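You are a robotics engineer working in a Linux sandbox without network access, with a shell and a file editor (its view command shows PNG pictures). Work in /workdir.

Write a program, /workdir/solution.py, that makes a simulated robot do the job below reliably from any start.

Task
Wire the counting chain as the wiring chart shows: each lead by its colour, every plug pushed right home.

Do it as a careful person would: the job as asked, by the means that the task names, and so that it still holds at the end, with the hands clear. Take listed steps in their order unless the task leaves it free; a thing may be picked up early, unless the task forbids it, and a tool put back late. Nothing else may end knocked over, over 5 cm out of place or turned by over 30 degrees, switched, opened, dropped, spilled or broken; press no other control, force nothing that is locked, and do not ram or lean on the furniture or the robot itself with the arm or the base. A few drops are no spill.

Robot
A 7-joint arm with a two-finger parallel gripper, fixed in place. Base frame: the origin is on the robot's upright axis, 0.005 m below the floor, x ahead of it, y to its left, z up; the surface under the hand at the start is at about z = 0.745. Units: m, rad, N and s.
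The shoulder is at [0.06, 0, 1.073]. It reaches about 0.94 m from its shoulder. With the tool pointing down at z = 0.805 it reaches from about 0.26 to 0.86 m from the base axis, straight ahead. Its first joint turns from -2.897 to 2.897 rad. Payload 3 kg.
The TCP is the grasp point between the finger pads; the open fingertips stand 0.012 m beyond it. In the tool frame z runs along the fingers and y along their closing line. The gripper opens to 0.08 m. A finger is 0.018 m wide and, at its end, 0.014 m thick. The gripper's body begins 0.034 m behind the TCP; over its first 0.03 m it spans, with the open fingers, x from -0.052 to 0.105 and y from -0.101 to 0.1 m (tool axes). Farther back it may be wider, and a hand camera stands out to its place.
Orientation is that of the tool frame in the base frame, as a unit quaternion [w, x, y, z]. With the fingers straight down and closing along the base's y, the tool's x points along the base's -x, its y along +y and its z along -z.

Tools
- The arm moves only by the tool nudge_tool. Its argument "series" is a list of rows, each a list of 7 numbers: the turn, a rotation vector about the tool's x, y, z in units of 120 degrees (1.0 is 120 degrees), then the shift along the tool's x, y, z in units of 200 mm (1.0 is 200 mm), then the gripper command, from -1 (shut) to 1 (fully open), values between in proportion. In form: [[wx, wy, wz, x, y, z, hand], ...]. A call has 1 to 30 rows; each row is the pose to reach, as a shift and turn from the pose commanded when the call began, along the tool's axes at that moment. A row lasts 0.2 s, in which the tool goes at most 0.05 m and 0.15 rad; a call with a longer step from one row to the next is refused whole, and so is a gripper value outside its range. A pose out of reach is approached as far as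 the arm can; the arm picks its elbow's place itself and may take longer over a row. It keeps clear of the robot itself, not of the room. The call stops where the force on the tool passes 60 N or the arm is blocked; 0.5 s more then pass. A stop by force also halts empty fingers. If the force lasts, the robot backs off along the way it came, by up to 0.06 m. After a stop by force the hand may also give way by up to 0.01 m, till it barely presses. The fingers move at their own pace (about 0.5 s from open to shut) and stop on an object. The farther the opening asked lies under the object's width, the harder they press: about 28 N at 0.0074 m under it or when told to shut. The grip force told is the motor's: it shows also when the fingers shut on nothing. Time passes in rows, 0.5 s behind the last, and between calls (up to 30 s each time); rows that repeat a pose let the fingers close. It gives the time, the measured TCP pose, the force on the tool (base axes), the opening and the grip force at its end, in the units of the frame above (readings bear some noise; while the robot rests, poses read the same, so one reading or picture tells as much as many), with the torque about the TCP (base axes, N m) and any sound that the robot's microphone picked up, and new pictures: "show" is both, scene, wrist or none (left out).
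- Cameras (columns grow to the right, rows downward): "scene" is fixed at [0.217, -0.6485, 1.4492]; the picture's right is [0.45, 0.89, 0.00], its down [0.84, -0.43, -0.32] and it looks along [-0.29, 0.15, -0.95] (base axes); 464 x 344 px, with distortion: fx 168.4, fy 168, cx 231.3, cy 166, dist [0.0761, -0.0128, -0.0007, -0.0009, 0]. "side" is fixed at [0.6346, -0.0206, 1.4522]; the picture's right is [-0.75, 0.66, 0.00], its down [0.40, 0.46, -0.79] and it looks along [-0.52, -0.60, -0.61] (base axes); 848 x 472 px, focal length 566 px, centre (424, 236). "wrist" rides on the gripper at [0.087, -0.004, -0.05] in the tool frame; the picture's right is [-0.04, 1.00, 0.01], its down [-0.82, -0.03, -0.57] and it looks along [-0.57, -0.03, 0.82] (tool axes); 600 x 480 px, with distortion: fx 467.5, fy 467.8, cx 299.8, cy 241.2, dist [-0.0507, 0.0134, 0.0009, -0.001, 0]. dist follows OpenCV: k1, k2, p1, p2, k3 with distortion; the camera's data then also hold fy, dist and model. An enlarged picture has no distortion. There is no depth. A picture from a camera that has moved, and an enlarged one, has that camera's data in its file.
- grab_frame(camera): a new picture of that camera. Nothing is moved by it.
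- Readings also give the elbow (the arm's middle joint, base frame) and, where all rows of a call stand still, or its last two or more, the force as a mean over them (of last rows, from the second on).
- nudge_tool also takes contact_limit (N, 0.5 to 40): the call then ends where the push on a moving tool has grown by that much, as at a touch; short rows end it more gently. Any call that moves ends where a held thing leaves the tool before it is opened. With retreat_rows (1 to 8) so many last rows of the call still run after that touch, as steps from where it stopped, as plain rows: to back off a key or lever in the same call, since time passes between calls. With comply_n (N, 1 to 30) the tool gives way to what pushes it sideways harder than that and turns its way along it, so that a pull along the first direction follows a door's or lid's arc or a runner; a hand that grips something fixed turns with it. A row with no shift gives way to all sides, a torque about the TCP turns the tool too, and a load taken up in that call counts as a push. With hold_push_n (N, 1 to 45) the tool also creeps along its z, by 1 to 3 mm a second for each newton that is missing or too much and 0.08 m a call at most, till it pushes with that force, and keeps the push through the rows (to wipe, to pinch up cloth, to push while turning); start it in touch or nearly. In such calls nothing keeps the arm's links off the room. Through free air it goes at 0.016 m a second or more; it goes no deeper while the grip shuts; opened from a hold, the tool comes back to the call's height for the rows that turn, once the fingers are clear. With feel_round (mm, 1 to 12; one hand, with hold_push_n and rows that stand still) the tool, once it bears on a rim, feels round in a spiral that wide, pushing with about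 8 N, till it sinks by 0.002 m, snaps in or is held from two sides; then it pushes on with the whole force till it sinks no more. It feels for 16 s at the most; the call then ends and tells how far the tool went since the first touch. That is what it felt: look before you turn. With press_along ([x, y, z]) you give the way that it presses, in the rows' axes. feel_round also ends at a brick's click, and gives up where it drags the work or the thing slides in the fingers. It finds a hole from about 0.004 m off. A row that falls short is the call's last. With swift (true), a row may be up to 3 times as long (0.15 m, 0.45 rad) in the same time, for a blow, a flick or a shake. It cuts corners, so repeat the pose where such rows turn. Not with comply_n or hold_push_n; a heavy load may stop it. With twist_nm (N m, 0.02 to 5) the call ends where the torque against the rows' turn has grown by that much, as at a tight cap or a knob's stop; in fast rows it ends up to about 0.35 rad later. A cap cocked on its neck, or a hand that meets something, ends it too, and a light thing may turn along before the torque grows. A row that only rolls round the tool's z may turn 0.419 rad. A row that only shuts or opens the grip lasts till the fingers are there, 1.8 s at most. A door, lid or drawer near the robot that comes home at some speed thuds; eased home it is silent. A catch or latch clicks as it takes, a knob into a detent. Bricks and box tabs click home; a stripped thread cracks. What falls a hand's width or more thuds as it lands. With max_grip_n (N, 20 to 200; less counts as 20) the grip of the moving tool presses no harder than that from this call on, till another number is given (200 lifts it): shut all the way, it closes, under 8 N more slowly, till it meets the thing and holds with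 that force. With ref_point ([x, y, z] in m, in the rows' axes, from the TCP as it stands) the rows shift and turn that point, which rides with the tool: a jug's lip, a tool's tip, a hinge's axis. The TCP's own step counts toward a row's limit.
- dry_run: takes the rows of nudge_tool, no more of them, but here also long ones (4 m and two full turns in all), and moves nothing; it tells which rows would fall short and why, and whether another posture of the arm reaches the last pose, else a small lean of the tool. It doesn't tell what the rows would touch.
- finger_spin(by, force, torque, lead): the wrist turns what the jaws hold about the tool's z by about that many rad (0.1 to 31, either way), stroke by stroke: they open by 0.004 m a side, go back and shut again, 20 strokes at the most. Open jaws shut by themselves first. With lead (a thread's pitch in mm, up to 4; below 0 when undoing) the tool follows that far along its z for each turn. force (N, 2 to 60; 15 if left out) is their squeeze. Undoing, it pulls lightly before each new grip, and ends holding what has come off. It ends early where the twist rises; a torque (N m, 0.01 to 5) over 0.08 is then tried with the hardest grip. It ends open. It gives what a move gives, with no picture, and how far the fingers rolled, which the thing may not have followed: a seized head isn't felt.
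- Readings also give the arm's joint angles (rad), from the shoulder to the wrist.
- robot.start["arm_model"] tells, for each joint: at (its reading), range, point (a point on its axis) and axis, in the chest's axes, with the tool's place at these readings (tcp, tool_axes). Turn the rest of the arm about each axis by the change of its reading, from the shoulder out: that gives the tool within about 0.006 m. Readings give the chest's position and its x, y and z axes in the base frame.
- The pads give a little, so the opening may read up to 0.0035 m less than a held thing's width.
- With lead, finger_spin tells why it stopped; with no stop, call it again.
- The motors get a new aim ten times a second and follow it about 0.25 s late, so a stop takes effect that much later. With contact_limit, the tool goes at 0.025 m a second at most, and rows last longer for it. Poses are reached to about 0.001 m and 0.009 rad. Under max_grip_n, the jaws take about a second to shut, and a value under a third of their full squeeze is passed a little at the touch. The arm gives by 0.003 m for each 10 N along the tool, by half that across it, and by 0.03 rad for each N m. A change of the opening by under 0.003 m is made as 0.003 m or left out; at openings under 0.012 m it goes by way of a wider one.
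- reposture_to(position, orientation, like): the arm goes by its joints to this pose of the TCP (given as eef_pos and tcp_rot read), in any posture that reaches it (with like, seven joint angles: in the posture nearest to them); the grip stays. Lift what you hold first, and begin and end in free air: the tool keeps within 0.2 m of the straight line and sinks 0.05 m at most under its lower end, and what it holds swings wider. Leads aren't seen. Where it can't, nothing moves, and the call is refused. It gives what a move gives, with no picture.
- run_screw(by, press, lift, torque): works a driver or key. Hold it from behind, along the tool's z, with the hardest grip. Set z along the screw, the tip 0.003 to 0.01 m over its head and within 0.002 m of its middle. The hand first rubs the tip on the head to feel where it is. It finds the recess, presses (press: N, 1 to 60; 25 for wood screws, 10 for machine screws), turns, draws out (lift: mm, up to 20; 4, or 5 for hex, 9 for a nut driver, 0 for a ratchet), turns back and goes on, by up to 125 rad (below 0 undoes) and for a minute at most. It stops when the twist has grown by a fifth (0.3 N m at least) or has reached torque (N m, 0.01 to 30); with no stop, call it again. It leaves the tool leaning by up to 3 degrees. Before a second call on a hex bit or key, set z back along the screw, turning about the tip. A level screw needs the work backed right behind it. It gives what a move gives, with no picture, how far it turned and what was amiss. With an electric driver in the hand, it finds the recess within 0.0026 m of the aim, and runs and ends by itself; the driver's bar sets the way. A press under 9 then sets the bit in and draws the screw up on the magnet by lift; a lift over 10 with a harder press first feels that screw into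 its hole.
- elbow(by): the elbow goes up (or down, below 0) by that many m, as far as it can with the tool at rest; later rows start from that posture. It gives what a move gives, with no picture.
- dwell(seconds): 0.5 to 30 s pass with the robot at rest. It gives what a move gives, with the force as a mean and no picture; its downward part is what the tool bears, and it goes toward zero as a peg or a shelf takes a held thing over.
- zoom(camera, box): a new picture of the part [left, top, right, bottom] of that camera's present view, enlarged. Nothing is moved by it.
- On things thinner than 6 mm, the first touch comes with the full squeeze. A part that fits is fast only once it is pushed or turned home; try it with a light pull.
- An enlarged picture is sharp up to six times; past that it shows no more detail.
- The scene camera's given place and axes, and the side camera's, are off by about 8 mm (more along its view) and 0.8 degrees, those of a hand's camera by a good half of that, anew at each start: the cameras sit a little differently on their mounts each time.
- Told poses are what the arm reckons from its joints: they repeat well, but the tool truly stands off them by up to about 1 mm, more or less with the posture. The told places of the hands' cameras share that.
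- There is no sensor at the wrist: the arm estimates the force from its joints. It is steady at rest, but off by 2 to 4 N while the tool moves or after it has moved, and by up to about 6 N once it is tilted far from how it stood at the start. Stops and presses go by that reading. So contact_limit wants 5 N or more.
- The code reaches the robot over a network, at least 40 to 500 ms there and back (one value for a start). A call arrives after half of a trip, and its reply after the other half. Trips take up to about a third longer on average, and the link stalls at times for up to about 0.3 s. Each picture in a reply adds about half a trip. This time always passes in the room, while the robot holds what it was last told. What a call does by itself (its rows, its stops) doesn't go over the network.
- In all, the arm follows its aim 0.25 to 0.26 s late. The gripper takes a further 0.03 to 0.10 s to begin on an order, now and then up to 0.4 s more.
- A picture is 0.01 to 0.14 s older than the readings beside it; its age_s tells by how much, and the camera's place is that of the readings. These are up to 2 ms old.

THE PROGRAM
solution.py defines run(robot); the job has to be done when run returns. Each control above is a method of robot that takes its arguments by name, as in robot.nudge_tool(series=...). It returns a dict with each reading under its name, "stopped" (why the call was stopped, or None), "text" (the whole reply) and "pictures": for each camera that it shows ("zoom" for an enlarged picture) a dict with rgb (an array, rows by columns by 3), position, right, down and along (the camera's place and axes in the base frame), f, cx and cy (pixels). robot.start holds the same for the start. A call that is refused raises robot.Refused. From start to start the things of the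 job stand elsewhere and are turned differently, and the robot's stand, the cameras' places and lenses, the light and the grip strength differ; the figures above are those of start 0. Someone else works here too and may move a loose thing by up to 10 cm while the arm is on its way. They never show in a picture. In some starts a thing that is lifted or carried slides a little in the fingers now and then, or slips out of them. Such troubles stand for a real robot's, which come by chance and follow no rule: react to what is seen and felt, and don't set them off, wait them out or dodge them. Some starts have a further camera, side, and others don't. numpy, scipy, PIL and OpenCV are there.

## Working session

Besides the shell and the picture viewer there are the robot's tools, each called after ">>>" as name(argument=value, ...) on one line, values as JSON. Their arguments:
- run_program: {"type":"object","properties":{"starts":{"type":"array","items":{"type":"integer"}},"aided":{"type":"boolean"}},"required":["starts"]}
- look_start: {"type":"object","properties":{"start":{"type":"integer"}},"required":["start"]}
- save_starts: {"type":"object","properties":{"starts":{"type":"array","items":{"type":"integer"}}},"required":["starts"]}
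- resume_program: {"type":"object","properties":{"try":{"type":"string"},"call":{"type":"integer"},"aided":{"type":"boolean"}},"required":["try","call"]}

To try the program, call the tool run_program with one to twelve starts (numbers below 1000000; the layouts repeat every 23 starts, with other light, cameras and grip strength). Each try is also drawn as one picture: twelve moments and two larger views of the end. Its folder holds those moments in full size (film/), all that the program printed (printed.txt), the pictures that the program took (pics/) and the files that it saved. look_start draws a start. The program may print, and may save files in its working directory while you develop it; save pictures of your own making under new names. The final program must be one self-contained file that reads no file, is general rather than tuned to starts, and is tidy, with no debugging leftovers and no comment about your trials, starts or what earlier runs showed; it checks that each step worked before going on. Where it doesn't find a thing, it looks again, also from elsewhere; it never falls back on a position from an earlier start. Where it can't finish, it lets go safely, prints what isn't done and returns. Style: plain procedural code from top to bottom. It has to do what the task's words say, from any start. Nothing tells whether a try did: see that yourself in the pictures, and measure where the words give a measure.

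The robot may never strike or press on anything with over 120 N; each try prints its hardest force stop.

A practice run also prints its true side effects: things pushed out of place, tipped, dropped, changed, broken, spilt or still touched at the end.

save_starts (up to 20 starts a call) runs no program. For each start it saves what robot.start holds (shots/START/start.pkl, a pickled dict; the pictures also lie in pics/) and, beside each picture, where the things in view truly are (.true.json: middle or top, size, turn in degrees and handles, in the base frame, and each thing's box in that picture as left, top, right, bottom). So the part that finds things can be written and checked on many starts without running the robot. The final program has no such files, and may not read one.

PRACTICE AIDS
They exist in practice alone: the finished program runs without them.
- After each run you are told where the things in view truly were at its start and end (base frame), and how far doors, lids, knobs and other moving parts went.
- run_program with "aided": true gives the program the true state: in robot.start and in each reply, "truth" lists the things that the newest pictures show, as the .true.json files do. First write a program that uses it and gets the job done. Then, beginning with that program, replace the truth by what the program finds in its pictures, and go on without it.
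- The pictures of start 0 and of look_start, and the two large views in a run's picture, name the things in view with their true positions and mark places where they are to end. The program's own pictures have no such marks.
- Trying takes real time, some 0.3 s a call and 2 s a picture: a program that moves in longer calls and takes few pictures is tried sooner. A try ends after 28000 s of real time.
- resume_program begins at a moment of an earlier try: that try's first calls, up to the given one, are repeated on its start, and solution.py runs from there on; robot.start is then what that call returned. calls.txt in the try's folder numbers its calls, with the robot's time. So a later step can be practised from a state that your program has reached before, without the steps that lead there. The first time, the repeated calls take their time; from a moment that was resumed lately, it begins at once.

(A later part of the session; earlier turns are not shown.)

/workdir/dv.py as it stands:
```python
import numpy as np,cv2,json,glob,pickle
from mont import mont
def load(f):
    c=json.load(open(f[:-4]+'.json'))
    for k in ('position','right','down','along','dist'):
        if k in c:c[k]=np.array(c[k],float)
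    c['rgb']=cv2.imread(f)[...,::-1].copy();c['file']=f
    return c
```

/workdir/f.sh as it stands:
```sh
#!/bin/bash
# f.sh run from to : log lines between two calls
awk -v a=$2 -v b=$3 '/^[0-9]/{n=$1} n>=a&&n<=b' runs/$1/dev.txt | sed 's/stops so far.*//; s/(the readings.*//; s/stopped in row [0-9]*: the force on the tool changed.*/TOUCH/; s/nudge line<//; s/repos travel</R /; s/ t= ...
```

```bash
cd /workdir && grep -n -i "60 N\|passed\|force on the tool" runs/018_start137/dev.txt | grep -v changed | cut -c1-400
```

```text
234:176 nudge line<touch_down<pick_up t=364.6 p=[303.6, 287.9, 15.0] F=[-0.6, -2.6, -2.0] w=22.5 stopped in row 9: the force on the tool passed its limit at 60 N (the readings are from after the stop); the commanded pose is now the measured one stops so far: 1, the hardest at 60 N | stopped in row 9: the force on the tool passed its limit at 60 N (the readings are from after the stop); the command
236:177 nudge line<touch_down<pick_up t=365.4 p=[305.8, 288.3, 15.1] F=[0.9, 0.4, -1.4] w=22.5  stops so far: 1, the hardest at 60 N
237:178 nudge line<grip<pick_up t=367.0 p=[305.7, 288.2, 15.1] F=[0.9, 0.3, -1.2] w=12.9  stops so far: 1, the hardest at 60 N
238:179 nudge line<haul<carry t=368.6 p=[305.9, 288.2, 39.7] F=[0.8, -2.2, -0.7] w=12.9  stops so far: 1, the hardest at 60 N
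240:180 nudge line<haul<carry t=369.7 p=[305.9, 288.3, 50.1] F=[-0.2, -1.7, -1.3] w=12.9  stops so far: 1, the hardest at 60 N
242:181 nudge line<haul<carry t=373.7 p=[295.7, 258.2, 130.8] F=[0.2, 0.5, -2.3] w=12.9  stops so far: 1, the hardest at 60 N
244:182 nudge line<haul<carry t=380.4 p=[276.0, 109.7, 129.8] F=[1.0, -0.4, -1.3] w=12.9  stops so far: 1, the hardest at 60 N
245:183 repos travel<ease_posture<carry t=381.9 p=[275.0, 109.5, 130.4] F=[-2.0, -1.3, -1.0] w=12.9 dq=0.04 dp=0.8  stops so far: 1, the hardest at 60 N
246:184 repos travel<ease_posture<carry t=383.3 p=[275.0, 110.0, 130.2] F=[0.2, -0.5, -0.4] w=12.9 dq=0.51 dp=0.2  stops so far: 1, the hardest at 60 N
248:185 nudge line<haul<insert t=387.9 p=[274.8, 43.0, 54.1] F=[0.5, -0.2, -0.7] w=12.9  stops so far: 1, the hardest at 60 N
249:186 nudge line<press<insert t=389.1 p=[274.7, 40.3, 54.0] F=[0.2, 0.6, -0.4] w=12.9  stops so far: 1, the hardest at 60 N
250:187 nudge line<press<insert t=390.3 p=[274.1, 37.2, 53.9] F=[-0.3, -0.4, 1.0] w=12.9  stops so far: 1, the hardest at 60 N
251:188 nudge line<press<insert t=391.5 p=[274.6, 35.5, 53.9] F=[-0.7, 2.9, -1.4] w=12.9  stops so far: 1, the hardest at 60 N
252:189 nudge line<press<insert t=392.6 p=[275.1, 33.1, 53.5] F=[0.2, 4.2, -1.4] w=12.9  stops so far: 1, the hardest at 60 N
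253:190 nudge line<press<insert t=393.8 p=[275.0, 32.0, 53.4] F=[0.3, 10.8, -0.3] w=12.9  stops so far: 1, the hardest at 60 N
254:191 nudge line<press<insert t=395.0 p=[274.9, 30.8, 53.2] F=[1.2, 15.4, 1.5] w=12.9  stops so far: 1, the hardest at 60 N
256:192 nudge line<press<work_in t=396.2 p=[274.9, 27.5, 53.6] F=[1.1, 16.3, -0.2] w=12.9  heard: snap | stops so far: 1, the hardest at 60 N
258:193 nudge line<let_go<plug_in t=397.2 p=[275.0, 27.5, 53.3] F=[1.4, 0.7, -1.6] w=12.9  stops so far: 1, the hardest at 60 N
259:194 nudge line<grip<let_go t=398.8 p=[274.5, 27.1, 54.0] F=[-0.9, -0.9, -0.4] w=26.9  stops so far: 1, the hardest at 60 N
260:195 nudge line<haul<leave_socket t=400.6 p=[274.1, 37.4, 83.7] F=[-0.1, -0.1, -0.8] w=26.9  stops so far: 1, the hardest at 60 N
261:196 nudge line<haul<rise t=401.4 p=[273.4, 37.7, 84.9] F=[-0.6, 0.2, -0.7] w=26.9  stops so far: 1, the hardest at 60 N
262:197 nudge line<haul<rise t=406.2 p=[273.3, 38.1, 190.0] F=[-0.7, -0.3, -0.6] w=80.0  stops so far: 1, the hardest at 60 N
263:198 repos travel<overview<survey_table t=408.1 p=[234.8, 159.5, 313.7] F=[0.4, -0.0, -1.3] w=80.0 dq=0.07 dp=0.6  stops so far: 1, the hardest at 60 N
264:199 repos travel<overview<survey_table t=409.9 p=[196.6, 281.4, 437.2] F=[0.2, -0.4, 0.0] w=80.0 dq=0.01 dp=0.9  stops so far: 1, the hardest at 60 N
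266:201 repos travel<overview<survey_table t=412.2 p=[-2.3, 281.0, 437.0] F=[1.4, 1.3, -1.4] w=80.0 dq=0.00 dp=1.1  stops so far: 1, the hardest at 60 N
267:202 repos travel<overview<survey_table t=413.8 p=[-202.7, 281.6, 436.8] F=[-1.2, -0.8, 0.7] w=80.0 dq=0.02 dp=0.7  stops so far: 1, the hardest at 60 N
272:204 repos travel<look_down_at<pick_up t=416.6 p=[-55.7, 234.5, 367.5] F=[-0.7, 0.9, -1.0] w=80.0 dq=0.08 dp=0.5  stops so far: 1, the hardest at 60 N
273:205 repos travel<look_down_at<pick_up t=418.5 p=[89.7, 187.3, 298.2] F=[0.1, 0.5, -0.4] w=80.0 dq=0.15 dp=1.1  stops so far: 1, the hardest at 60 N
274:206 repos travel<look_down_at<pick_up t=420.3 p=[384.0, 92.7, 160.4] F=[-0.1, 0.0, -0.1] w=80.0 dq=0.01 dp=0.9  stops so far: 1, the hardest at 60 N
276:208 repos travel<hover<pick_up t=422.9 p=[378.0, 99.7, 160.3] F=[-1.5, 0.7, -0.6] w=80.0 dq=0.01 dp=0.5  stops so far: 1, the hardest at 60 N
277:209 repos travel<hover<pick_up t=425.1 p=[371.1, 106.3, 160.0] F=[-0.4, -0.5, -1.5] w=80.0 dq=0.02 dp=0.2  stops so far: 1, the hardest at 60 N
279:210 nudge line<pick_up<plug_in t=426.3 p=[370.8, 106.7, 74.6] F=[0.3, -0.1, -0.2] w=22.8  stops so far: 1, the hardest at 60 N
282:212 nudge line<touch_down<pick_up t=427.7 p=[371.6, 106.0, 32.8] F=[-0.5, -0.1, -1.2] w=22.8  stops so far: 1, the hardest at 60 N
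283:213 nudge line<touch_down<pick_up t=430.1 p=[371.5, 106.8, 15.1] F=[-1.0, 0.6, 5.4] w=22.8  stops so far: 1, the hardest at 60 N
285:214 nudge line<touch_down<pick_up t=430.8 p=[371.4, 106.9, 15.1] F=[-0.9, -0.5, -0.3] w=22.8  stops so far: 1, the hardest at 60 N
286:215 nudge line<grip<pick_up t=432.4 p=[371.2, 106.8, 16.3] F=[-1.1, -0.7, -0.9] w=12.9  stops so far: 1, the hardest at 60 N
287:216 nudge line<haul<carry t=433.9 p=[371.6, 107.2, 39.7] F=[0.4, -0.5, -0.5] w=12.9  stops so far: 1, the hardest at 60 N
289:217 nudge line<haul<carry t=435.9 p=[371.3, 140.2, 49.5] F=[0.1, 0.5, 0.0] w=12.9  stops so far: 1, the hardest at 60 N
291:218 nudge line<haul<carry t=440.7 p=[317.1, 139.9, 139.7] F=[-1.9, 0.5, -1.0] w=12.9  stops so far: 1, the hardest at 60 N
293:219 nudge line<haul<carry t=447.9 p=[282.6, 140.5, 299.7] F=[0.5, -0.4, -1.9] w=12.9  stops so far: 1, the hardest at 60 N
295:220 nudge line<travel<ease_posture t=448.7 p=[282.9, 140.9, 299.7] F=[0.2, -0.2, -0.6] w=12.9  stops so far: 1, the hardest at 60 N
296:221 repos travel<ease_posture<carry t=451.2 p=[283.0, 140.5, 299.9] F=[0.7, -1.3, -0.3] w=12.9 dq=0.08 dp=0.5  stops so far: 1, the hardest at 60 N
297:222 repos travel<ease_posture<carry t=452.6 p=[282.8, 140.2, 299.9] F=[0.5, -2.1, -0.7] w=12.9 dq=0.05 dp=0.3  stops so far: 1, the hardest at 60 N
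298:223 repos travel<ease_posture<carry t=454.3 p=[282.6, 140.2, 299.6] F=[-1.1, 0.1, -1.2] w=12.9 dq=0.01 dp=0.4  stops so far: 1, the hardest at 60 N
299:224 repos travel<ease_posture<carry t=456.0 p=[282.4, 140.2, 300.1] F=[-0.2, -1.1, -2.0] w=12.9 dq=0.04 dp=0.2  stops so far: 1, the hardest at 60 N
301:225 nudge line<haul<carry t=463.8 p=[282.3, 140.5, 480.3] F=[-0.7, -0.6, 0.1] w=12.9  stops so far: 1, the hardest at 60 N
303:226 nudge line<line<haul t=478.8 p=[-65.3, 229.7, 479.5] F=[-0.4, -1.2, -0.6] w=12.9  stops so far: 1, the hardest at 60 N
304:227 nudge line<line<haul t=493.8 p=[-413.1, 319.1, 480.5] F=[0.3, 0.9, -0.4] w=12.9  stops so far: 1, the hardest at 60 N
305:228 repos travel<ease_posture<carry t=495.2 p=[-413.8, 319.5, 481.0] F=[-0.6, -0.5, 0.0] w=12.9 dq=0.01 dp=1.0  stops so far: 1, the hardest at 60 N
306:229 repos travel<ease_posture<carry t=496.6 p=[-412.7, 319.7, 480.3] F=[-0.7, -1.3, -0.8] w=12.9 dq=0.01 dp=0.5  stops so far: 1, the hardest at 60 N
307:230 repos travel<ease_posture<carry t=497.9 p=[-413.2, 319.3, 480.5] F=[0.2, -0.2, -1.1] w=12.9 dq=0.03 dp=0.4  stops so far: 1, the hardest at 60 N
308:231 repos travel<ease_posture<carry t=499.4 p=[-413.6, 320.0, 479.5] F=[-0.4, -0.5, -1.8] w=12.9 dq=0.02 dp=0.8  stops so far: 1, the hardest at 60 N
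310:232 nudge line<haul<carry t=501.6 p=[-413.2, 319.5, 440.0] F=[-1.6, -0.2, 0.1] w=12.9  stops so far: 1, the hardest at 60 N
312:233 nudge line<haul<carry t=505.4 p=[-349.0, 296.1, 399.8] F=[0.1, 0.2, -1.3] w=12.9  stops so far: 1, the hardest at 60 N
314:234 nudge line<haul<carry t=512.5 p=[-244.3, 229.2, 299.8] F=[-0.5, -1.0, -0.3] w=12.9  stops so far: 1, the hardest at 60 N
316:235 nudge line<haul<carry t=521.8 p=[-178.0, 110.5, 130.2] F=[-0.6, -0.9, -1.7] w=12.9  stops so far: 1, the hardest at 60 N
317:236 repos travel<ease_posture<carry t=522.9 p=[-178.1, 109.8, 130.4] F=[-1.3, 0.2, -1.7] w=12.9 dq=0.01 dp=0.4  stops so far: 1, the hardest at 60 N
319:237 nudge line<haul<insert t=527.5 p=[-177.7, 43.1, 53.7] F=[-1.6, -0.2, -0.7] w=12.9  stops so far: 1, the hardest at 60 N
320:238 nudge line<press<insert t=528.7 p=[-177.8, 40.4, 53.2] F=[-0.9, -1.2, 0.4] w=12.9  stops so far: 1, the hardest at 60 N
321:239 nudge line<press<insert t=529.9 p=[-177.4, 37.4, 53.9] F=[-1.9, -0.1, 0.0] w=12.9  stops so far: 1, the hardest at 60 N
322:240 nudge line<press<insert t=531.1 p=[-178.1, 36.5, 53.2] F=[-1.4, 5.6, -0.8] w=12.9  stops so far: 1, the hardest at 60 N
323:241 nudge line<press<insert t=532.3 p=[-177.7, 33.4, 52.0] F=[-1.2, 3.7, -3.3] w=12.9  stops so far: 1, the hardest at 60 N
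324:242 nudge line<press<insert t=533.4 p=[-177.9, 31.4, 51.9] F=[1.7, 8.6, -0.1] w=12.9  stops so far: 1, the hardest at 60 N
325:243 nudge line<press<insert t=534.6 p=[-177.8, 28.5, 52.2] F=[-0.9, 9.5, -1.6] w=12.9  heard: snap | stops so far: 1, the hardest at 60 N
326:244 nudge line<press<insert t=535.8 p=[-177.6, 27.5, 52.3] F=[0.4, 14.5, 0.6] w=12.9  stops so far: 1, the hardest at 60 N
327:245 nudge line<press<insert t=537.0 p=[-177.6, 27.5, 52.4] F=[-0.5, 17.4, 0.7] w=12.9  stops so far: 1, the hardest at 60 N
329:246 nudge line<let_go<plug_in t=538.0 p=[-177.6, 27.6, 52.2] F=[-0.3, -0.3, 0.3] w=12.9  stops so far: 1, the hardest at 60 N
330:247 nudge line<grip<let_go t=539.5 p=[-177.4, 27.4, 52.4] F=[0.0, -0.7, 1.1] w=26.9  stops so far: 1, the hardest at 60 N
331:248 nudge line<haul<leave_socket t=541.4 p=[-177.6, 38.1, 82.2] F=[-0.0, -0.1, 0.0] w=26.9  stops so far: 1, the hardest at 60 N
332:249 nudge line<haul<rise t=542.2 p=[-177.4, 38.2, 84.5] F=[-0.9, -0.1, -0.2] w=26.9  stops so far: 1, the hardest at 60 N
333:250 nudge line<haul<rise t=547.0 p=[-176.7, 38.3, 189.8] F=[0.7, -2.0, -0.4] w=80.0  stops so far: 1, the hardest at 60 N
334:251 repos travel<overview<survey_table t=549.4 p=[-203.4, 281.4, 436.9] F=[-0.1, 0.5, -1.2] w=80.0 dq=0.01 dp=0.6  stops so far: 1, the hardest at 60 N
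336:253 repos travel<overview<survey_table t=551.7 p=[-3.3, 281.5, 436.3] F=[-0.7, -2.2, -0.7] w=80.0 dq=0.01 dp=0.4  stops so far: 1, the hardest at 60 N
337:254 repos travel<overview<survey_table t=553.1 p=[196.5, 281.3, 436.5] F=[-0.5, -2.0, -0.8] w=80.0 dq=0.00 dp=0.3  stops so far: 1, the hardest at 60 N
342:256 repos travel<look_down_at<pick_up t=555.7 p=[51.1, 300.5, 367.4] F=[0.6, -0.3, -0.1] w=80.0 dq=0.01 dp=0.9  stops so far: 1, the hardest at 60 N
343:257 repos travel<look_down_at<pick_up t=556.9 p=[-95.9, 319.5, 298.2] F=[0.8, -1.1, 1.0] w=80.0 dq=0.10 dp=0.2  stops so far: 1, the hardest at 60 N
344:258 repos travel<look_down_at<pick_up t=558.2 p=[-241.6, 338.8, 228.6] F=[-0.2, 0.6, -1.5] w=80.0 dq=0.02 dp=0.9  stops so far: 1, the hardest at 60 N
345:259 repos travel<look_down_at<pick_up t=559.7 p=[-388.1, 358.1, 160.0] F=[0.8, -0.6, -1.3] w=80.0 dq=0.00 dp=0.4  stops so far: 1, the hardest at 60 N
347:261 repos travel<hover<pick_up t=561.7 p=[-379.0, 361.4, 160.1] F=[1.2, -0.1, -0.7] w=80.0 dq=0.01 dp=0.8  stops so far: 1, the hardest at 60 N
348:262 repos travel<hover<pick_up t=565.3 p=[-370.9, 364.9, 160.3] F=[0.9, 0.6, -0.8] w=80.0 dq=0.01 dp=0.8  stops so far: 1, the hardest at 60 N
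350:263 nudge line<pick_up<plug_in t=566.5 p=[-371.3, 365.1, 75.4] F=[1.4, -0.1, 0.1] w=22.5  stops so far: 1, the hardest at 60 N
353:265 nudge line<touch_down<pick_up t=567.8 p=[-371.6, 364.9, 33.0] F=[-0.3, -1.2, -2.2] w=22.5  stops so far: 1, the hardest at 60 N
354:266 nudge line<touch_down<pick_up t=570.2 p=[-371.2, 364.5, 15.2] F=[1.2, 0.6, 2.8] w=22.5  stops so far: 1, the hardest at 60 N
356:267 nudge line<touch_down<pick_up t=571.0 p=[-371.2, 364.6, 15.2] F=[0.1, 0.9, -1.1] w=22.5  stops so far: 1, the hardest at 60 N
357:268 nudge line<grip<pick_up t=572.5 p=[-371.3, 364.6, 16.0] F=[0.1, 0.4, -1.2] w=12.9  stops so far: 1, the hardest at 60 N
358:269 nudge line<haul<carry t=574.1 p=[-371.1, 364.7, 39.8] F=[-0.3, -0.8, -1.6] w=12.9  stops so far: 1, the hardest at 60 N
360:270 nudge line<haul<carry t=575.1 p=[-371.1, 364.7, 49.9] F=[1.1, -0.3, -1.1] w=12.9  stops so far: 1, the hardest at 60 N
362:271 nudge line<haul<carry t=579.3 p=[-338.5, 334.3, 130.2] F=[-0.2, -0.1, -0.6] w=12.9  stops so far: 1, the hardest at 60 N
363:272 repos travel<ease_posture<carry t=580.5 p=[-339.1, 334.8, 130.1] F=[0.6, 0.2, -1.4] w=12.9 dq=0.02 dp=0.3  stops so far: 1, the hardest at 60 N
365:273 nudge line<haul<carry t=590.5 p=[-275.0, 110.2, 129.8] F=[-1.4, 1.2, 0.0] w=12.9  stops so far: 1, the hardest at 60 N
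366:274 repos travel<ease_posture<carry t=591.9 p=[-274.7, 109.6, 130.1] F=[-0.9, -1.2, -0.7] w=12.9 dq=0.01 dp=0.5  stops so far: 1, the hardest at 60 N
368:275 nudge line<haul<insert t=596.5 p=[-274.4, 43.2, 53.7] F=[-1.1, -1.5, 0.0] w=12.9  stops so far: 1, the hardest at 60 N
369:276 nudge line<press<insert t=597.7 p=[-275.4, 40.3, 53.8] F=[-0.3, -2.0, -1.0] w=12.9  stops so far: 1, the hardest at 60 N
370:277 nudge line<press<insert t=598.9 p=[-275.0, 36.8, 53.1] F=[-0.9, -0.3, -0.5] w=12.9  stops so far: 1, the hardest at 60 N
371:278 nudge line<press<insert t=600.0 p=[-274.7, 34.6, 53.5] F=[0.6, 2.4, 0.2] w=12.9  stops so far: 1, the hardest at 60 N
372:279 nudge line<press<insert t=601.2 p=[-274.8, 32.8, 53.6] F=[0.8, 3.7, -0.2] w=12.9  stops so far: 1, the hardest at 60 N
373:280 nudge line<press<insert t=602.4 p=[-274.6, 31.6, 53.8] F=[0.6, 7.7, 0.7] w=12.9  stops so far: 1, the hardest at 60 N
374:281 nudge line<press<insert t=603.6 p=[-274.5, 28.9, 53.6] F=[-0.4, 7.7, 1.4] w=12.9  heard: snap | stops so far: 1, the hardest at 60 N
375:282 nudge line<press<insert t=604.8 p=[-274.7, 27.4, 53.6] F=[-0.4, 13.5, 1.9] w=12.9  stops so far: 1, the hardest at 60 N
377:283 nudge line<let_go<plug_in t=605.8 p=[-274.8, 27.5, 53.5] F=[-0.7, -0.3, -0.1] w=12.9  stops so far: 1, the hardest at 60 N
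378:284 nudge line<grip<let_go t=607.3 p=[-274.8, 27.5, 53.5] F=[-0.5, -0.4, 0.2] w=26.9  stops so far: 1, the hardest at 60 N
379:285 nudge line<haul<leave_socket t=609.2 p=[-275.0, 37.4, 83.2] F=[-0.5, -0.9, 0.4] w=26.9  stops so far: 1, the hardest at 60 N
380:286 nudge line<haul<rise t=610.0 p=[-274.8, 37.2, 85.2] F=[-0.1, -0.8, 0.9] w=26.9  stops so far: 1, the hardest at 60 N
381:287 nudge line<haul<rise t=614.8 p=[-274.4, 37.7, 189.9] F=[-0.4, -0.7, -0.2] w=80.0  stops so far: 1, the hardest at 60 N
382:288 repos travel<overview<survey_table t=616.9 p=[-203.0, 281.4, 436.2] F=[0.4, -0.3, -2.0] w=80.0 dq=0.02 dp=0.3  stops so far: 1, the hardest at 60 N
384:290 repos travel<overview<survey_table t=618.7 p=[-2.7, 281.6, 436.3] F=[0.4, -0.6, -0.9] w=80.0 dq=0.01 dp=0.5  stops so far: 1, the hardest at 60 N
385:291 repos travel<overview<survey_table t=620.8 p=[196.7, 281.5, 436.7] F=[-0.5, 0.0, -0.2] w=80.0 dq=0.01 dp=0.4  stops so far: 1, the hardest at 60 N
389:293 repos travel<look_down_at<pick_up t=622.6 p=[280.4, 225.7, 298.6] F=[-0.9, 0.2, -1.4] w=80.0 dq=0.06 dp=0.8  stops so far: 1, the hardest at 60 N
< truncated lines 109-111 >
...el<hover<pick_up t=628.6 p=[357.2, 185.6, 160.5] F=[0.0, 0.0, 1.0] w=80.0 dq=0.01 dp=0.9  stops so far: 1, the hardest at 60 N
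394:298 repos travel<hover<pick_up t=629.9 p=[354.0, 191.6, 160.8] F=[0.0, -1.5, -0.8] w=80.0 dq=0.03 dp=0.8  stops so far: 1, the hardest at 60 N
396:299 nudge line<pick_up<plug_in t=631.1 p=[354.2, 191.1, 75.0] F=[-1.7, -1.4, -1.5] w=23.2  stops so far: 1, the hardest at 60 N
399:301 nudge line<touch_down<pick_up t=632.4 p=[353.9, 192.1, 33.2] F=[-0.5, -1.1, 0.2] w=23.2  stops so far: 1, the hardest at 60 N
400:302 nudge line<touch_down<pick_up t=634.8 p=[353.5, 192.4, 15.2] F=[-0.6, 2.7, 6.2] w=23.0  stops so far: 1, the hardest at 60 N
402:303 nudge line<touch_down<pick_up t=635.6 p=[354.4, 192.1, 15.9] F=[0.8, -0.4, -0.5] w=23.2  stops so far: 1, the hardest at 60 N
403:304 nudge line<grip<pick_up t=637.2 p=[354.3, 192.1, 16.1] F=[0.4, -0.4, -0.5] w=13.1  stops so far: 1, the hardest at 60 N
404:305 nudge line<haul<carry t=638.7 p=[354.5, 192.2, 40.2] F=[-1.6, -0.2, -0.8] w=13.1  stops so far: 1, the hardest at 60 N
406:306 nudge line<haul<carry t=639.7 p=[354.3, 192.1, 49.8] F=[0.5, -0.6, -1.4] w=12.9  stops so far: 1, the hardest at 60 N
408:307 nudge line<haul<carry t=644.5 p=[305.2, 215.3, 140.2] F=[-1.8, 0.3, -0.6] w=12.9  stops so far: 1, the hardest at 60 N
410:308 nudge line<haul<carry t=653.1 p=[190.9, 250.2, 300.3] F=[0.9, -0.8, -0.8] w=12.9  stops so far: 1, the hardest at 60 N
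412:309 nudge line<travel<ease_posture t=654.0 p=[190.7, 250.4, 299.7] F=[0.7, -1.1, -0.9] w=12.9  stops so far: 1, the hardest at 60 N
414:310 nudge line<travel<ease_posture t=654.8 p=[191.0, 250.2, 300.2] F=[0.3, -0.4, 0.0] w=12.9  stops so far: 1, the hardest at 60 N
416:311 nudge line<travel<ease_posture t=655.7 p=[191.2, 250.3, 300.8] F=[-0.1, 0.1, 0.3] w=12.9  stops so far: 1, the hardest at 60 N
418:312 nudge line<travel<ease_posture t=656.6 p=[191.1, 250.3, 300.7] F=[0.0, 0.2, 0.4] w=12.9  stops so far: 1, the hardest at 60 N
420:313 nudge line<travel<ease_posture t=657.4 p=[191.3, 250.3, 300.4] F=[-0.1, -0.7, 0.5] w=12.9  stops so far: 1, the hardest at 60 N
422:314 nudge line<haul<carry t=667.4 p=[42.3, 246.4, 480.4] F=[1.0, -1.5, -0.2] w=12.9  stops so far: 1, the hardest at 60 N
424:315 nudge line<travel<ease_posture t=668.3 p=[42.1, 246.5, 480.2] F=[-1.6, 0.7, 0.2] w=12.9  stops so far: 1, the hardest at 60 N
426:316 nudge line<travel<ease_posture t=669.3 p=[42.5, 246.3, 480.6] F=[-0.9, 0.5, -1.1] w=12.9  stops so far: 1, the hardest at 60 N
428:317 nudge line<travel<ease_posture t=670.2 p=[42.5, 246.1, 480.7] F=[-0.2, -1.4, -0.6] w=12.9  stops so far: 1, the hardest at 60 N
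430:318 nudge line<travel<ease_posture t=671.0 p=[42.7, 246.1, 480.3] F=[-1.0, -1.1, -0.7] w=12.9  stops so far: 1, the hardest at 60 N
432:319 nudge line<travel<ease_posture t=671.9 p=[42.6, 246.0, 480.4] F=[-0.7, -1.2, 0.1] w=12.9  stops so far: 1, the hardest at 60 N
434:320 nudge line<haul<carry t=681.0 p=[254.3, 219.9, 480.1] F=[1.2, 1.3, -0.9] w=12.9  stops so far: 1, the hardest at 60 N
435:321 repos travel<ease_posture<carry t=682.5 p=[254.5, 219.5, 479.7] F=[0.3, 0.4, 0.1] w=12.9 dq=0.03 dp=0.6  stops so far: 1, the hardest at 60 N
436:322 repos travel<ease_posture<carry t=683.4 p=[253.9, 219.6, 480.5] F=[-0.6, -0.5, 0.2] w=12.9 dq=0.02 dp=0.5  stops so far: 1, the hardest at 60 N
438:323 nudge line<travel<ease_posture t=684.2 p=[253.9, 219.4, 480.3] F=[0.5, -0.1, -0.6] w=12.9  stops so far: 1, the hardest at 60 N
440:324 nudge line<travel<ease_posture t=685.0 p=[254.2, 219.9, 480.1] F=[0.7, 0.5, -0.9] w=12.9  stops so far: 1, the hardest at 60 N
442:325 nudge line<haul<carry t=687.2 p=[253.9, 219.3, 440.4] F=[1.4, -1.0, -0.7] w=12.9  stops so far: 1, the hardest at 60 N
444:326 nudge line<travel<ease_posture t=688.3 p=[254.1, 219.3, 440.1] F=[0.7, -1.2, 0.5] w=12.9  stops so far: 1, the hardest at 60 N
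446:327 nudge line<travel<ease_posture t=689.1 p=[253.9, 218.9, 440.2] F=[-0.1, -0.4, 0.4] w=12.9  stops so far: 1, the hardest at 60 N
448:328 nudge line<travel<ease_posture t=690.0 p=[254.3, 219.0, 440.6] F=[-0.4, -0.3, -0.4] w=12.9  stops so far: 1, the hardest at 60 N
450:329 nudge line<travel<ease_posture t=690.8 p=[254.2, 219.6, 440.1] F=[0.2, 0.1, -0.6] w=12.9  stops so far: 1, the hardest at 60 N
452:330 nudge line<haul<carry t=694.6 p=[185.3, 233.2, 400.1] F=[0.2, 0.6, -2.4] w=12.9  stops so far: 1, the hardest at 60 N
454:331 nudge line<travel<ease_posture t=695.7 p=[185.7, 232.9, 400.0] F=[-0.5, 0.8, 0.6] w=12.9  stops so far: 1, the hardest at 60 N
456:332 nudge line<travel<ease_posture t=696.6 p=[185.2, 233.1, 399.8] F=[0.6, 0.3, -1.1] w=12.9  stops so far: 1, the hardest at 60 N
458:333 nudge line<travel<ease_posture t=697.5 p=[185.5, 232.6, 400.1] F=[-0.7, -0.8, -0.5] w=12.9  stops so far: 1, the hardest at 60 N
460:334 nudge line<travel<ease_posture t=698.4 p=[185.6, 233.3, 399.9] F=[-0.1, -1.6, -0.9] w=12.9  stops so far: 1, the hardest at 60 N
462:335 nudge line<haul<carry t=705.0 p=[71.1, 209.6, 300.2] F=[0.1, 0.8, 0.8] w=12.9  stops so far: 1, the hardest at 60 N
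463:336 repos travel<ease_posture<carry t=706.2 p=[71.1, 209.2, 300.0] F=[0.8, 1.4, -0.7] w=12.9 dq=0.02 dp=0.2  stops so far: 1, the hardest at 60 N
464:337 repos travel<ease_posture<carry t=707.1 p=[71.1, 209.3, 300.2] F=[0.6, 2.2, -1.1] w=12.9 dq=0.03 dp=0.2  stops so far: 1, the hardest at 60 N
465:338 repos travel<ease_posture<carry t=707.9 p=[71.2, 209.1, 300.3] F=[0.1, 0.4, -1.0] w=12.9 dq=0.03 dp=0.3  stops so far: 1, the hardest at 60 N
467:339 nudge line<travel<ease_posture t=709.0 p=[71.6, 209.6, 299.8] F=[-0.3, -0.5, -0.2] w=12.9  stops so far: 1, the hardest at 60 N
469:340 nudge line<haul<carry t=718.5 p=[-32.7, 109.8, 129.9] F=[0.4, 0.2, 0.3] w=12.9  stops so far: 1, the hardest at 60 N
470:341 repos travel<ease_posture<carry t=719.8 p=[-32.7, 109.6, 129.7] F=[-0.8, -0.2, 0.0] w=12.9 dq=0.05 dp=0.4  stops so far: 1, the hardest at 60 N
471:342 repos travel<ease_posture<carry t=720.9 p=[-32.5, 109.7, 130.3] F=[0.0, -1.0, 0.4] w=12.9 dq=0.02 dp=0.5  stops so far: 1, the hardest at 60 N
472:343 repos travel<ease_posture<carry t=722.8 p=[-32.9, 109.9, 130.1] F=[-0.8, -0.9, 0.2] w=12.9 dq=0.03 dp=0.2  stops so far: 1, the hardest at 60 N
474:344 nudge line<haul<insert t=727.4 p=[-32.9, 43.0, 53.8] F=[-0.0, -2.0, 0.5] w=12.9  stops so far: 1, the hardest at 60 N
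475:345 nudge line<press<insert t=728.6 p=[-32.7, 39.9, 53.9] F=[1.4, -1.2, 0.1] w=12.9  stops so far: 1, the hardest at 60 N
476:346 nudge line<press<insert t=729.8 p=[-32.1, 37.2, 53.8] F=[1.3, -0.3, -0.4] w=12.9  stops so far: 1, the hardest at 60 N
477:347 nudge line<press<insert t=731.0 p=[-32.5, 35.8, 52.8] F=[1.0, 4.0, -1.5] w=12.9  stops so far: 1, the hardest at 60 N
478:348 nudge line<press<insert t=732.2 p=[-32.6, 33.6, 51.4] F=[0.3, 5.7, -1.5] w=12.9  stops so far: 1, the hardest at 60 N
479:349 nudge line<press<insert t=733.3 p=[-32.9, 32.2, 51.5] F=[0.6, 11.9, 1.6] w=12.9  stops so far: 1, the hardest at 60 N
480:350 nudge line<press<insert t=734.5 p=[-32.5, 31.3, 51.5] F=[0.7, 12.8, 0.0] w=12.9  stops so far: 1, the hardest at 60 N
481:351 nudge line<press<insert t=735.7 p=[-32.5, 31.1, 51.6] F=[1.6, 17.4, 1.3] w=12.9  stops so far: 1, the hardest at 60 N
483:352 nudge line<press<work_in t=736.9 p=[-32.5, 31.0, 51.7] F=[1.6, 23.5, 2.4] w=12.9  stops so far: 1, the hardest at 60 N
485:353 nudge line<press<work_in t=738.0 p=[-32.5, 31.0, 51.8] F=[-0.2, 19.5, -1.9] w=12.9  stops so far: 1, the hardest at 60 N
486:354 nudge line<press<work_in t=739.2 p=[-32.4, 30.9, 52.0] F=[-0.9, 18.1, -5.5] w=12.9  stops so far: 1, the hardest at 60 N
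487:355 nudge line<press<work_in t=740.4 p=[-32.7, 30.9, 52.8] F=[1.0, 19.2, -7.5] w=12.9  stops so far: 1, the hardest at 60 N
488:356 nudge line<press<work_in t=741.6 p=[-32.8, 30.9, 53.0] F=[1.9, 21.2, -3.5] w=12.9  stops so far: 1, the hardest at 60 N
490:357 nudge line<press<<genexpr> t=742.8 p=[-32.8, 30.7, 53.0] F=[2.4, 27.7, -0.4] w=12.9  stops so far: 1, the hardest at 60 N
491:358 nudge line<press<<genexpr> t=744.0 p=[-32.9, 28.5, 53.8] F=[1.9, 29.3, 3.0] w=12.9  stops so far: 1, the hardest at 60 N
492:359 nudge line<press<<genexpr> t=745.2 p=[-32.7, 27.7, 53.8] F=[0.5, 31.0, 2.5] w=12.9  heard: snap | stops so far: 1, the hardest at 60 N
494:360 nudge line<let_go<plug_in t=746.3 p=[-32.8, 27.8, 53.6] F=[0.6, -0.2, 0.0] w=12.9  stops so far: 1, the hardest at 60 N
495:361 nudge line<grip<let_go t=747.9 p=[-32.8, 27.9, 53.5] F=[-0.2, 0.3, -0.4] w=26.9  stops so far: 1, the hardest at 60 N
496:362 nudge line<haul<leave_socket t=749.8 p=[-32.7, 38.2, 83.3] F=[-1.0, -1.5, -0.6] w=26.9  stops so far: 1, the hardest at 60 N
497:363 nudge line<haul<rise t=750.5 p=[-32.4, 38.3, 84.6] F=[-0.6, -1.2, -0.3] w=26.9  stops so far: 1, the hardest at 60 N
498:364 nudge line<haul<rise t=755.4 p=[-32.4, 39.0, 190.3] F=[-0.2, -1.3, 0.4] w=80.0  stops so far: 1, the hardest at 60 N
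499:365 repos travel<overview<survey_table t=757.1 p=[-117.7, 160.0, 313.8] F=[0.9, -0.5, -0.5] w=80.0 dq=0.00 dp=0.5  stops so far: 1, the hardest at 60 N
500:366 repos travel<overview<survey_table t=758.8 p=[-203.6, 282.0, 436.5] F=[1.5, -0.6, -0.6] w=80.0 dq=0.05 dp=0.8  stops so far: 1, the hardest at 60 N
502:368 repos travel<overview<survey_table t=761.1 p=[-4.0, 281.7, 436.2] F=[-0.7, 1.1, -1.5] w=80.0 dq=0.01 dp=0.6  stops so far: 1, the hardest at 60 N
503:369 repos travel<overview<survey_table t=762.5 p=[197.0, 281.5, 436.8] F=[0.8, -1.1, -2.1] w=80.0 dq=0.00 dp=0.5  stops so far: 1, the hardest at 60 N
507:371 repos travel<look_down_at<pick_up t=764.6 p=[274.6, 232.4, 160.4] F=[-0.1, 1.2, -2.3] w=80.0 dq=0.09 dp=0.9  stops so far: 1, the hardest at 60 N
509:373 repos travel<hover<pick_up t=767.7 p=[269.0, 242.7, 159.9] F=[1.8, -0.8, -0.5] w=80.0 dq=0.06 dp=0.5  stops so far: 1, the hardest at 60 N
510:374 repos travel<hover<pick_up t=770.1 p=[267.6, 244.6, 160.7] F=[-0.4, 0.5, -1.3] w=80.0 dq=0.05 dp=0.7  stops so far: 1, the hardest at 60 N
511:375 repos travel<hover<pick_up t=771.3 p=[266.0, 246.8, 160.2] F=[0.2, -0.7, -1.2] w=80.0 dq=0.01 dp=0.6  stops so far: 1, the hardest at 60 N
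512:376 repos travel<hover<pick_up t=772.7 p=[263.8, 252.9, 160.0] F=[0.6, -0.7, 0.2] w=80.0 dq=0.05 dp=0.5  stops so far: 1, the hardest at 60 N
514:377 nudge line<pick_up<plug_in t=773.9 p=[263.3, 252.8, 74.1] F=[0.2, -0.3, -1.5] w=22.5  stops so far: 1, the hardest at 60 N
517:379 nudge line<touch_down<pick_up t=775.2 p=[263.8, 253.0, 32.4] F=[0.1, -1.1, -0.5] w=22.5  stops so far: 1, the hardest at 60 N
520:381 nudge line<touch_down<pick_up t=778.2 p=[263.1, 251.9, 15.1] F=[0.5, 0.1, 0.1] w=22.5  stops so far: 1, the hardest at 60 N
521:382 nudge line<grip<pick_up t=779.8 p=[263.1, 251.9, 15.3] F=[0.2, -0.1, -0.3] w=13.1  stops so far: 1, the hardest at 60 N
522:383 nudge line<haul<carry t=781.3 p=[263.1, 251.0, 40.2] F=[-0.3, -1.1, -0.3] w=13.1  stops so far: 1, the hardest at 60 N
524:384 nudge line<haul<carry t=782.3 p=[263.1, 250.9, 50.2] F=[0.5, -1.4, -0.5] w=12.9  stops so far: 1, the hardest at 60 N
526:385 nudge line<haul<carry t=786.5 p=[234.9, 221.6, 130.6] F=[0.0, -1.4, -1.0] w=12.9  stops so far: 1, the hardest at 60 N
528:386 nudge line<haul<carry t=792.1 p=[178.2, 109.6, 130.2] F=[0.7, 0.3, -1.4] w=12.9  stops so far: 1, the hardest at 60 N
529:387 repos travel<ease_posture<carry t=793.8 p=[178.3, 109.4, 129.8] F=[-0.3, -0.7, -1.5] w=12.9 dq=0.65 dp=0.7  stops so far: 1, the hardest at 60 N
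531:388 nudge line<haul<insert t=798.4 p=[177.8, 43.5, 53.4] F=[0.7, 0.5, 0.4] w=12.9  stops so far: 1, the hardest at 60 N
532:389 nudge line<press<insert t=799.6 p=[178.2, 40.5, 53.6] F=[-0.9, -0.6, -0.5] w=12.9  stops so far: 1, the hardest at 60 N
533:390 nudge line<press<insert t=800.8 p=[177.4, 37.4, 53.6] F=[-0.3, 0.1, -1.2] w=12.9  stops so far: 1, the hardest at 60 N
534:391 nudge line<press<insert t=802.0 p=[177.6, 35.8, 53.0] F=[0.1, 5.8, 2.1] w=12.9  stops so far: 1, the hardest at 60 N
535:392 nudge line<press<insert t=803.2 p=[178.1, 33.4, 53.3] F=[3.5, 7.0, 1.3] w=12.9  stops so far: 1, the hardest at 60 N
536:393 nudge line<press<insert t=804.3 p=[178.2, 32.3, 53.3] F=[1.9, 11.9, 3.3] w=12.9  stops so far: 1, the hardest at 60 N
537:394 nudge line<press<insert t=805.5 p=[178.2, 31.2, 53.5] F=[0.0, 14.9, 2.9] w=12.9  stops so far: 1, the hardest at 60 N
538:395 nudge line<press<insert t=806.7 p=[178.3, 29.5, 53.5] F=[0.1, 14.9, 0.3] w=12.9  stops so far: 1, the hardest at 60 N
539:396 nudge line<press<insert t=807.9 p=[177.9, 27.8, 53.7] F=[1.2, 15.3, -0.8] w=12.9  heard: snap | stops so far: 1, the hardest at 60 N
540:397 nudge line<press<insert t=809.0 p=[178.1, 27.0, 53.5] F=[0.1, 18.0, -0.7] w=12.9  stops so far: 1, the hardest at 60 N
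542:398 nudge line<let_go<plug_in t=810.0 p=[178.0, 27.1, 53.2] F=[0.3, 1.7, -0.2] w=12.9  stops so far: 1, the hardest at 60 N
543:399 nudge line<grip<let_go t=811.6 p=[178.0, 27.1, 53.2] F=[0.4, 0.5, -0.5] w=26.9  stops so far: 1, the hardest at 60 N
544:400 nudge line<haul<leave_socket t=813.5 p=[178.1, 36.7, 83.2] F=[0.6, -0.7, -0.1] w=26.9  stops so far: 1, the hardest at 60 N
545:401 nudge line<haul<rise t=814.2 p=[178.3, 36.7, 85.1] F=[0.7, -1.7, -0.1] w=26.9  stops so far: 1, the hardest at 60 N
546:402 nudge line<haul<rise t=819.0 p=[178.3, 37.3, 189.8] F=[-0.1, 1.0, 1.0] w=80.0  stops so far: 1, the hardest at 60 N
547:403 repos travel<look_down_at<check_socket t=820.8 p=[-50.0, 55.6, 175.0] F=[-0.7, 1.4, -0.5] w=80.0 dq=0.01 dp=0.2  stops so far: 1, the hardest at 60 N
548:404 repos travel<look_down_at<check_socket t=822.9 p=[-278.0, 74.4, 159.6] F=[0.9, 0.6, -1.0] w=80.0 dq=0.02 dp=0.5  stops so far: 1, the hardest at 60 N
551:406 repos travel<look_down_at<check_socket t=824.3 p=[-180.5, 47.9, 160.9] F=[0.4, -0.6, -0.3] w=80.0 dq=0.03 dp=1.4  stops so far: 1, the hardest at 60 N
554:408 repos travel<look_down_at<check_socket t=825.6 p=[-115.2, 24.4, 160.0] F=[0.5, 0.6, -1.8] w=80.0 dq=0.01 dp=0.3  stops so far: 1, the hardest at 60 N
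557:410 repos travel<look_down_at<check_socket t=827.2 p=[-36.2, 24.7, 160.3] F=[-0.4, -0.6, -0.6] w=80.0 dq=0.01 dp=0.3  stops so far: 1, the hardest at 60 N
560:412 repos travel<look_down_at<check_socket t=828.3 p=[30.6, 25.0, 159.7] F=[0.4, -0.2, -2.6] w=80.0 dq=0.01 dp=0.9  stops so far: 1, the hardest at 60 N
563:414 repos travel<look_down_at<check_socket t=830.2 p=[108.3, 24.8, 159.7] F=[1.0, -1.2, 0.7] w=80.0 dq=0.02 dp=0.6  stops so far: 1, the hardest at 60 N
566:416 repos travel<look_down_at<check_socket t=831.3 p=[174.4, 24.9, 160.3] F=[0.8, -0.6, -1.6] w=80.0 dq=0.02 dp=0.5  stops so far: 1, the hardest at 60 N
569:418 repos travel<look_down_at<check_socket t=832.4 p=[271.7, 24.7, 159.7] F=[0.5, -1.3, -0.1] w=80.0 dq=0.02 dp=0.4  stops so far: 1, the hardest at 60 N
572:420 repos travel<overview<wire_up t=834.6 p=[-4.7, 221.6, 436.6] F=[1.9, -0.4, -1.0] w=80.0 dq=0.07 dp=1.6  stops so far: 1, the hardest at 60 N
```

```bash
cd /workdir && ./f.sh 018_start137 172 178; echo; ./f.sh 018_start136 300 346 | grep -v REFUSED | cut -c1-130; grep REFUSED runs/018_start136/dev.txt | cut -d' ' -f4- | sort | uniq -c | cut -c1-250 | head
```

```text
172 R hover<pick_up p=[305.0,288.4,160.1] F=[-0.1,-2.3,-0.7] w=80.0 dq=0.05 dp=0.1  
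   # above [0.3206,0.2921,0.007] -103.0747
173 pick_up<plug_in p=[304.5,288.5,74.5] F=[0.4,-0.2,-1.6] w=22.5  
174 grab_ look<pick_up<plug_in  
   # hover [0.3211,0.2923,0.0073] -104.2334 6.719
175 touch_down<pick_up p=[305.0,288.4,33.0] F=[1.9,-1.4,-1.8] w=22.5  
176 touch_down<pick_up p=[303.6,287.9,15.0] F=[-0.6,-2.6,-2.0] w=22.5 stopped in row 9: the force on the tool passed its limit at 60 N 
   # touch -0.0002
177 touch_down<pick_up p=[305.8,288.3,15.1] F=[0.9,0.4,-1.4] w=22.5  
178 grip<pick_up p=[305.7,288.2,15.1] F=[0.9,0.3,-1.2] w=12.9  

300 grab_ look<pick_up<plug_in  
   # hover [-0.2524,0.2867,0.0074] 23.3944 1.531
301 touch_down<pick_up p=[-245.6,301.3,33.7] F=[0.4,0.2,2.1] w=22.6  
302 touch_down<pick_up p=[-245.8,301.5,15.3] F=[-0.9,0.0,7.0] w=22.6  
   # touch 0.0002
303 touch_down<pick_up p=[-245.9,301.5,15.9] F=[-1.8,-0.7,1.0] w=22.6  
304 grip<pick_up p=[-245.8,301.5,15.9] F=[-1.8,-0.7,1.1] w=13.0  
305 haul<carry p=[-245.3,301.7,39.6] F=[-0.4,1.6,1.4] w=13.0  
   # way 0 
306 haul<carry p=[-245.8,301.4,50.0] F=[-0.3,0.7,0.0] w=13.0  
   # way 1 
307 haul<carry p=[-217.3,319.6,140.4] F=[0.1,0.7,1.4] w=13.0  
   # way 2 
308 haul<carry p=[-109.7,320.6,300.5] F=[-0.8,1.3,0.2] w=13.0  
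309 travel<ease_posture p=[-109.6,320.5,300.3] F=[-0.8,2.1,0.5] w=13.0  
310 travel<ease_posture p=[-109.4,320.3,300.0] F=[-0.9,1.2,1.3] w=13.0  
311 travel<ease_posture p=[-109.7,320.1,301.1] F=[-0.4,0.8,1.3] w=13.0  
312 travel<ease_posture p=[-109.6,319.9,299.7] F=[-1.6,0.2,1.4] w=13.0  
   # way 3 
313 haul<carry p=[-65.7,320.3,354.1] F=[-0.6,-0.3,1.3] w=13.0  out of reach,approached as far as the arm can: row 7 (row 7: the ar
   # NOTE short
314 travel<ease_posture p=[-65.5,320.0,354.2] F=[-1.2,0.2,1.2] w=13.0  
315 travel<ease_posture p=[-65.7,320.2,354.1] F=[-1.1,0.8,1.6] w=13.0  
316 travel<ease_posture p=[-65.7,320.1,353.8] F=[-1.4,1.2,1.8] w=13.0  
317 travel<ease_posture p=[-65.7,320.1,353.6] F=[-1.3,1.3,1.4] w=13.0  
318 haul<carry p=[-56.9,319.9,363.8] F=[-1.2,0.4,0.2] w=13.0  out of reach,approached as far as the arm can: row 2 (row 2: the arm
   # NOTE short
319 travel<ease_posture p=[-56.9,319.8,363.7] F=[-0.6,1.5,0.9] w=13.0  
320 travel<ease_posture p=[-56.9,319.8,363.7] F=[-0.7,1.1,0.6] w=13.0  
321 travel<ease_posture p=[-57.1,319.8,364.6] F=[-1.2,0.9,0.9] w=13.0  
322 travel<ease_posture p=[-56.9,319.7,364.2] F=[-1.8,0.4,-1.0] w=13.0  
323 haul<carry p=[-41.8,319.2,383.5] F=[-1.8,1.9,0.7] w=13.0  out of reach,approached as far as the arm can: row 3 (row 3: the arm
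   # NOTE short
324 travel<ease_posture p=[-42.0,318.7,383.2] F=[-0.9,0.2,0.8] w=13.0  
325 travel<ease_posture p=[-42.1,318.9,383.1] F=[-1.4,1.2,1.8] w=13.0  
326 travel<ease_posture p=[-42.1,318.9,383.1] F=[-1.4,1.1,1.8] w=13.0 stopped in row 1: the arm was blocked (arm near the robot's 
327 haul<carry p=[-42.1,318.9,383.1] F=[-1.3,1.2,1.8] w=13.0 stopped in row 1: the arm was blocked (arm near the robot's body); th
328 haul<carry p=[-42.1,318.7,383.0] F=[-0.8,0.0,1.7] w=13.0 stopped in row 1: the arm was blocked (arm near the robot's body); th
   # NOTE taut [0.0,0.8,1.7]
329 haul<carry p=[-60.8,319.4,360.1] F=[-0.1,0.4,0.0] w=13.0  
   # NOTE not in 4 0.013
330 haul<carry p=[-109.8,320.6,300.2] F=[-0.1,1.1,2.8] w=13.0  
331 R ease_posture<carry p=[-109.2,320.4,300.0] F=[-0.0,1.3,0.1] w=13.0 dq=0.05 dp=0.7  
332 travel<ease_posture p=[-109.3,320.5,299.9] F=[-0.3,1.0,1.0] w=13.0  
333 travel<ease_posture p=[-109.3,320.4,299.8] F=[-0.3,1.0,1.0] w=13.0  
334 travel<ease_posture p=[-110.2,320.3,300.2] F=[-1.4,0.6,0.2] w=13.0  
   # way 0 
335 haul<carry p=[-216.8,319.8,140.0] F=[-1.6,1.9,1.0] w=13.0  
336 R ease_posture<carry p=[-217.5,319.9,140.0] F=[-0.1,-0.1,1.8] w=13.0 dq=0.21 dp=0.1  
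   # way 1 
337 haul<carry p=[-245.7,301.5,49.8] F=[0.4,1.4,0.6] w=13.0  
   # way 2 
338 haul<carry p=[-245.8,301.6,39.6] F=[-0.6,1.0,1.0] w=13.0  
   # way 3 
339 haul<set_down p=[-245.7,301.5,19.3] F=[0.5,0.9,1.0] w=13.0  
340 grip<set_down p=[-245.9,301.4,20.4] F=[-0.2,0.4,2.1] w=27.0  
341 haul<rise p=[-245.4,301.7,84.6] F=[0.5,0.5,0.7] w=27.0  
342 haul<rise p=[-245.4,301.5,190.2] F=[-0.3,1.7,1.9] w=80.0  
343 R overview<survey_table p=[-221.7,294.6,313.8] F=[0.0,0.3,0.8] w=80.0 dq=0.03 dp=0.8  
344 R overview<survey_table p=[-198.7,289.4,437.4] F=[-0.9,-1.4,1.7] w=80.0 dq=0.02 dp=0.4  
345 grab_ look<overview<survey_table  
346 R overview<survey_table p=[200.5,288.4,437.0] F=[1.5,0.9,1.0] w=80.0 dq=0.00 dp=1.0  
     30 it found no way there; nothing moved
```

```bash
cd /workdir && cat lib.py | head -40; python3 - <<'EOF'
import pickle,numpy as np
L=pickle.load(open('runs/018_start136/log.pkl','rb'))
print(L['S']['rack'], L['S']['shoulder'], L['S']['model']['range'])
for i in (306,307,308,312,313,318,323,326,330,331):
    n,kw,r,st=L['log'][i-1]
    print(i,n[:5],np.round(r['eef_pos'],3),np.round(r['joint angles'],2),np.round(r['elbow'],2))
print([l for l in L['log'][312][2]['text'].split('\n') if 'reach' in l])
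EOF
```

```text
import glob,pickle,json,sys,time
from dv import load,mont
for _f in sorted(glob.glob('/workdir/src/[0-8]*.py')): exec(compile(open(_f).read(),_f,'exec'))
def setup(s):
    S['model']={k:np.array(v,float) for k,v in s['arm_model'].items()};S['chest']=np.array(s['chest position']);S['chest_axes']=np.array(s['chest axes']).T
    S['shoulder']=S['chest']+S['model']['point'][0];S['home']=np.array(s['eef_pos']);S['mount']=np.zeros(6)
import os
def open_run(d):
    """returns log entries with pictures loaded lazily"""
    L=pickle.load(open(d+'/log.pkl','rb'));S.clear();S.update(L['S'])
    fs=[f for f in sorted(glob.glob(d+'/pics/*_wrist.png'),key=lambda f:int(f.split('/')[-1].split('_')[0])) if not f.endswith('/000_wrist.png')]
    pics=[];k=0
    for i,(name,kw,r,st) in enumerate(L['log']):
        if 'tcp_rot' in r: tool=Rotation.from_quat(np.roll(r['tcp_rot'],-1)).as_matrix()
        if 'wrist' in r['pictures']:
            if k<len(fs):pics.append(dict(r['pictures']['wrist'],file=fs[k],on_hand=True,tool=tool,call=i+1,stack=st,truth=r.get('truth')))
            k+=1
    return L,pics
def rgb(p):
    p['rgb']=cv2.imread(p['file'])[...,::-1].copy();return p
def dbg(*a,quiet=False):quiet or print('   #',*[np.round(x,4).tolist() if isinstance(x,(np.ndarray,float)) else x for x in a])
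COL=dict(red=(0,0,255),yellow=(0,200,230),blue=(255,60,0),green=(0,170,0))
def draw_map(masks,plugs=(),traces=()):
    im=np.full(MAP_U.shape+(3,),255.)
    for k,m in masks.items(): im=im*(1-m[...,None])+m[...,None]*COL[k]
    im=im.astype(np.uint8)
    for p in plugs:
        a,b=cells(np.array([p['place']-.019*plug_axis(p),p['place']+.022*plug_axis(p)])).round().astype(int)
        cv2.arrowedLine(im,a,b,(0,0,0),1,tipLength=.3)
    for t in traces:
        for q in cells(t).round().astype(int)[::2]:cv2.circle(im,q,1,(0,0,0),-1)
    return im
[ 0.79791799  0.06538054  0.74126024 -0.05127254] [6.010e-02 1.000e-04 1.073e+00] [[-2.86234  2.86234]
 [-1.72788  1.72788]
 [-2.86234  2.86234]
 [ 0.10472  3.03687]
 [-2.86234  2.86234]
 [-0.57596  3.12414]
 [-3.64774  2.07694]]
306 nudge [0.509 0.326 0.791] [ 1.03  0.6  -0.35  2.42  0.04 -0.33  0.38] [0.21 0.19 1.29]
307 nudge [0.49  0.299 0.882] [ 1.27  0.29 -0.6   2.6   0.12 -0.19  0.25] [0.15 0.13 1.36]
308 nudge [0.483 0.191 1.042] [ 2.75  0.56 -2.2   2.7   0.75  0.38 -0.27] [-0.03  0.11  1.37]
312 nudge [0.484 0.191 1.041] [ 2.67  0.62 -2.12  2.68  0.88  0.43 -0.35] [-0.04  0.13  1.36]
313 nudge [0.481 0.147 1.095] [ 2.82  0.69 -2.43  2.7   0.64  0.54 -0.24] [-0.07  0.1   1.36]
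318 nudge [0.481 0.139 1.105] [ 2.84  0.7  -2.48  2.69  0.62  0.57 -0.28] [-0.07  0.09  1.36]
323 nudge [0.481 0.124 1.125] [ 2.85  0.72 -2.56  2.67  0.59  0.63 -0.32] [-0.08  0.09  1.36]
326 nudge [0.482 0.124 1.124] [ 2.84  0.72 -2.55  2.67  0.61  0.64 -0.36] [-0.08  0.09  1.36]
330 nudge [0.483 0.192 1.042] [ 2.64  0.65 -2.09  2.68  0.94  0.46 -0.39] [-0.04  0.14  1.35]
331 repos [0.484 0.191 1.041] [ 2.69  0.61 -2.13  2.69  0.82  0.41 -0.26] [-0.04  0.13  1.36]
["out of reach, approached as far as the arm can: row 7 (row 7: the arm would meet the robot's body; short by 0.012 m and 0.0 rad)"]
```

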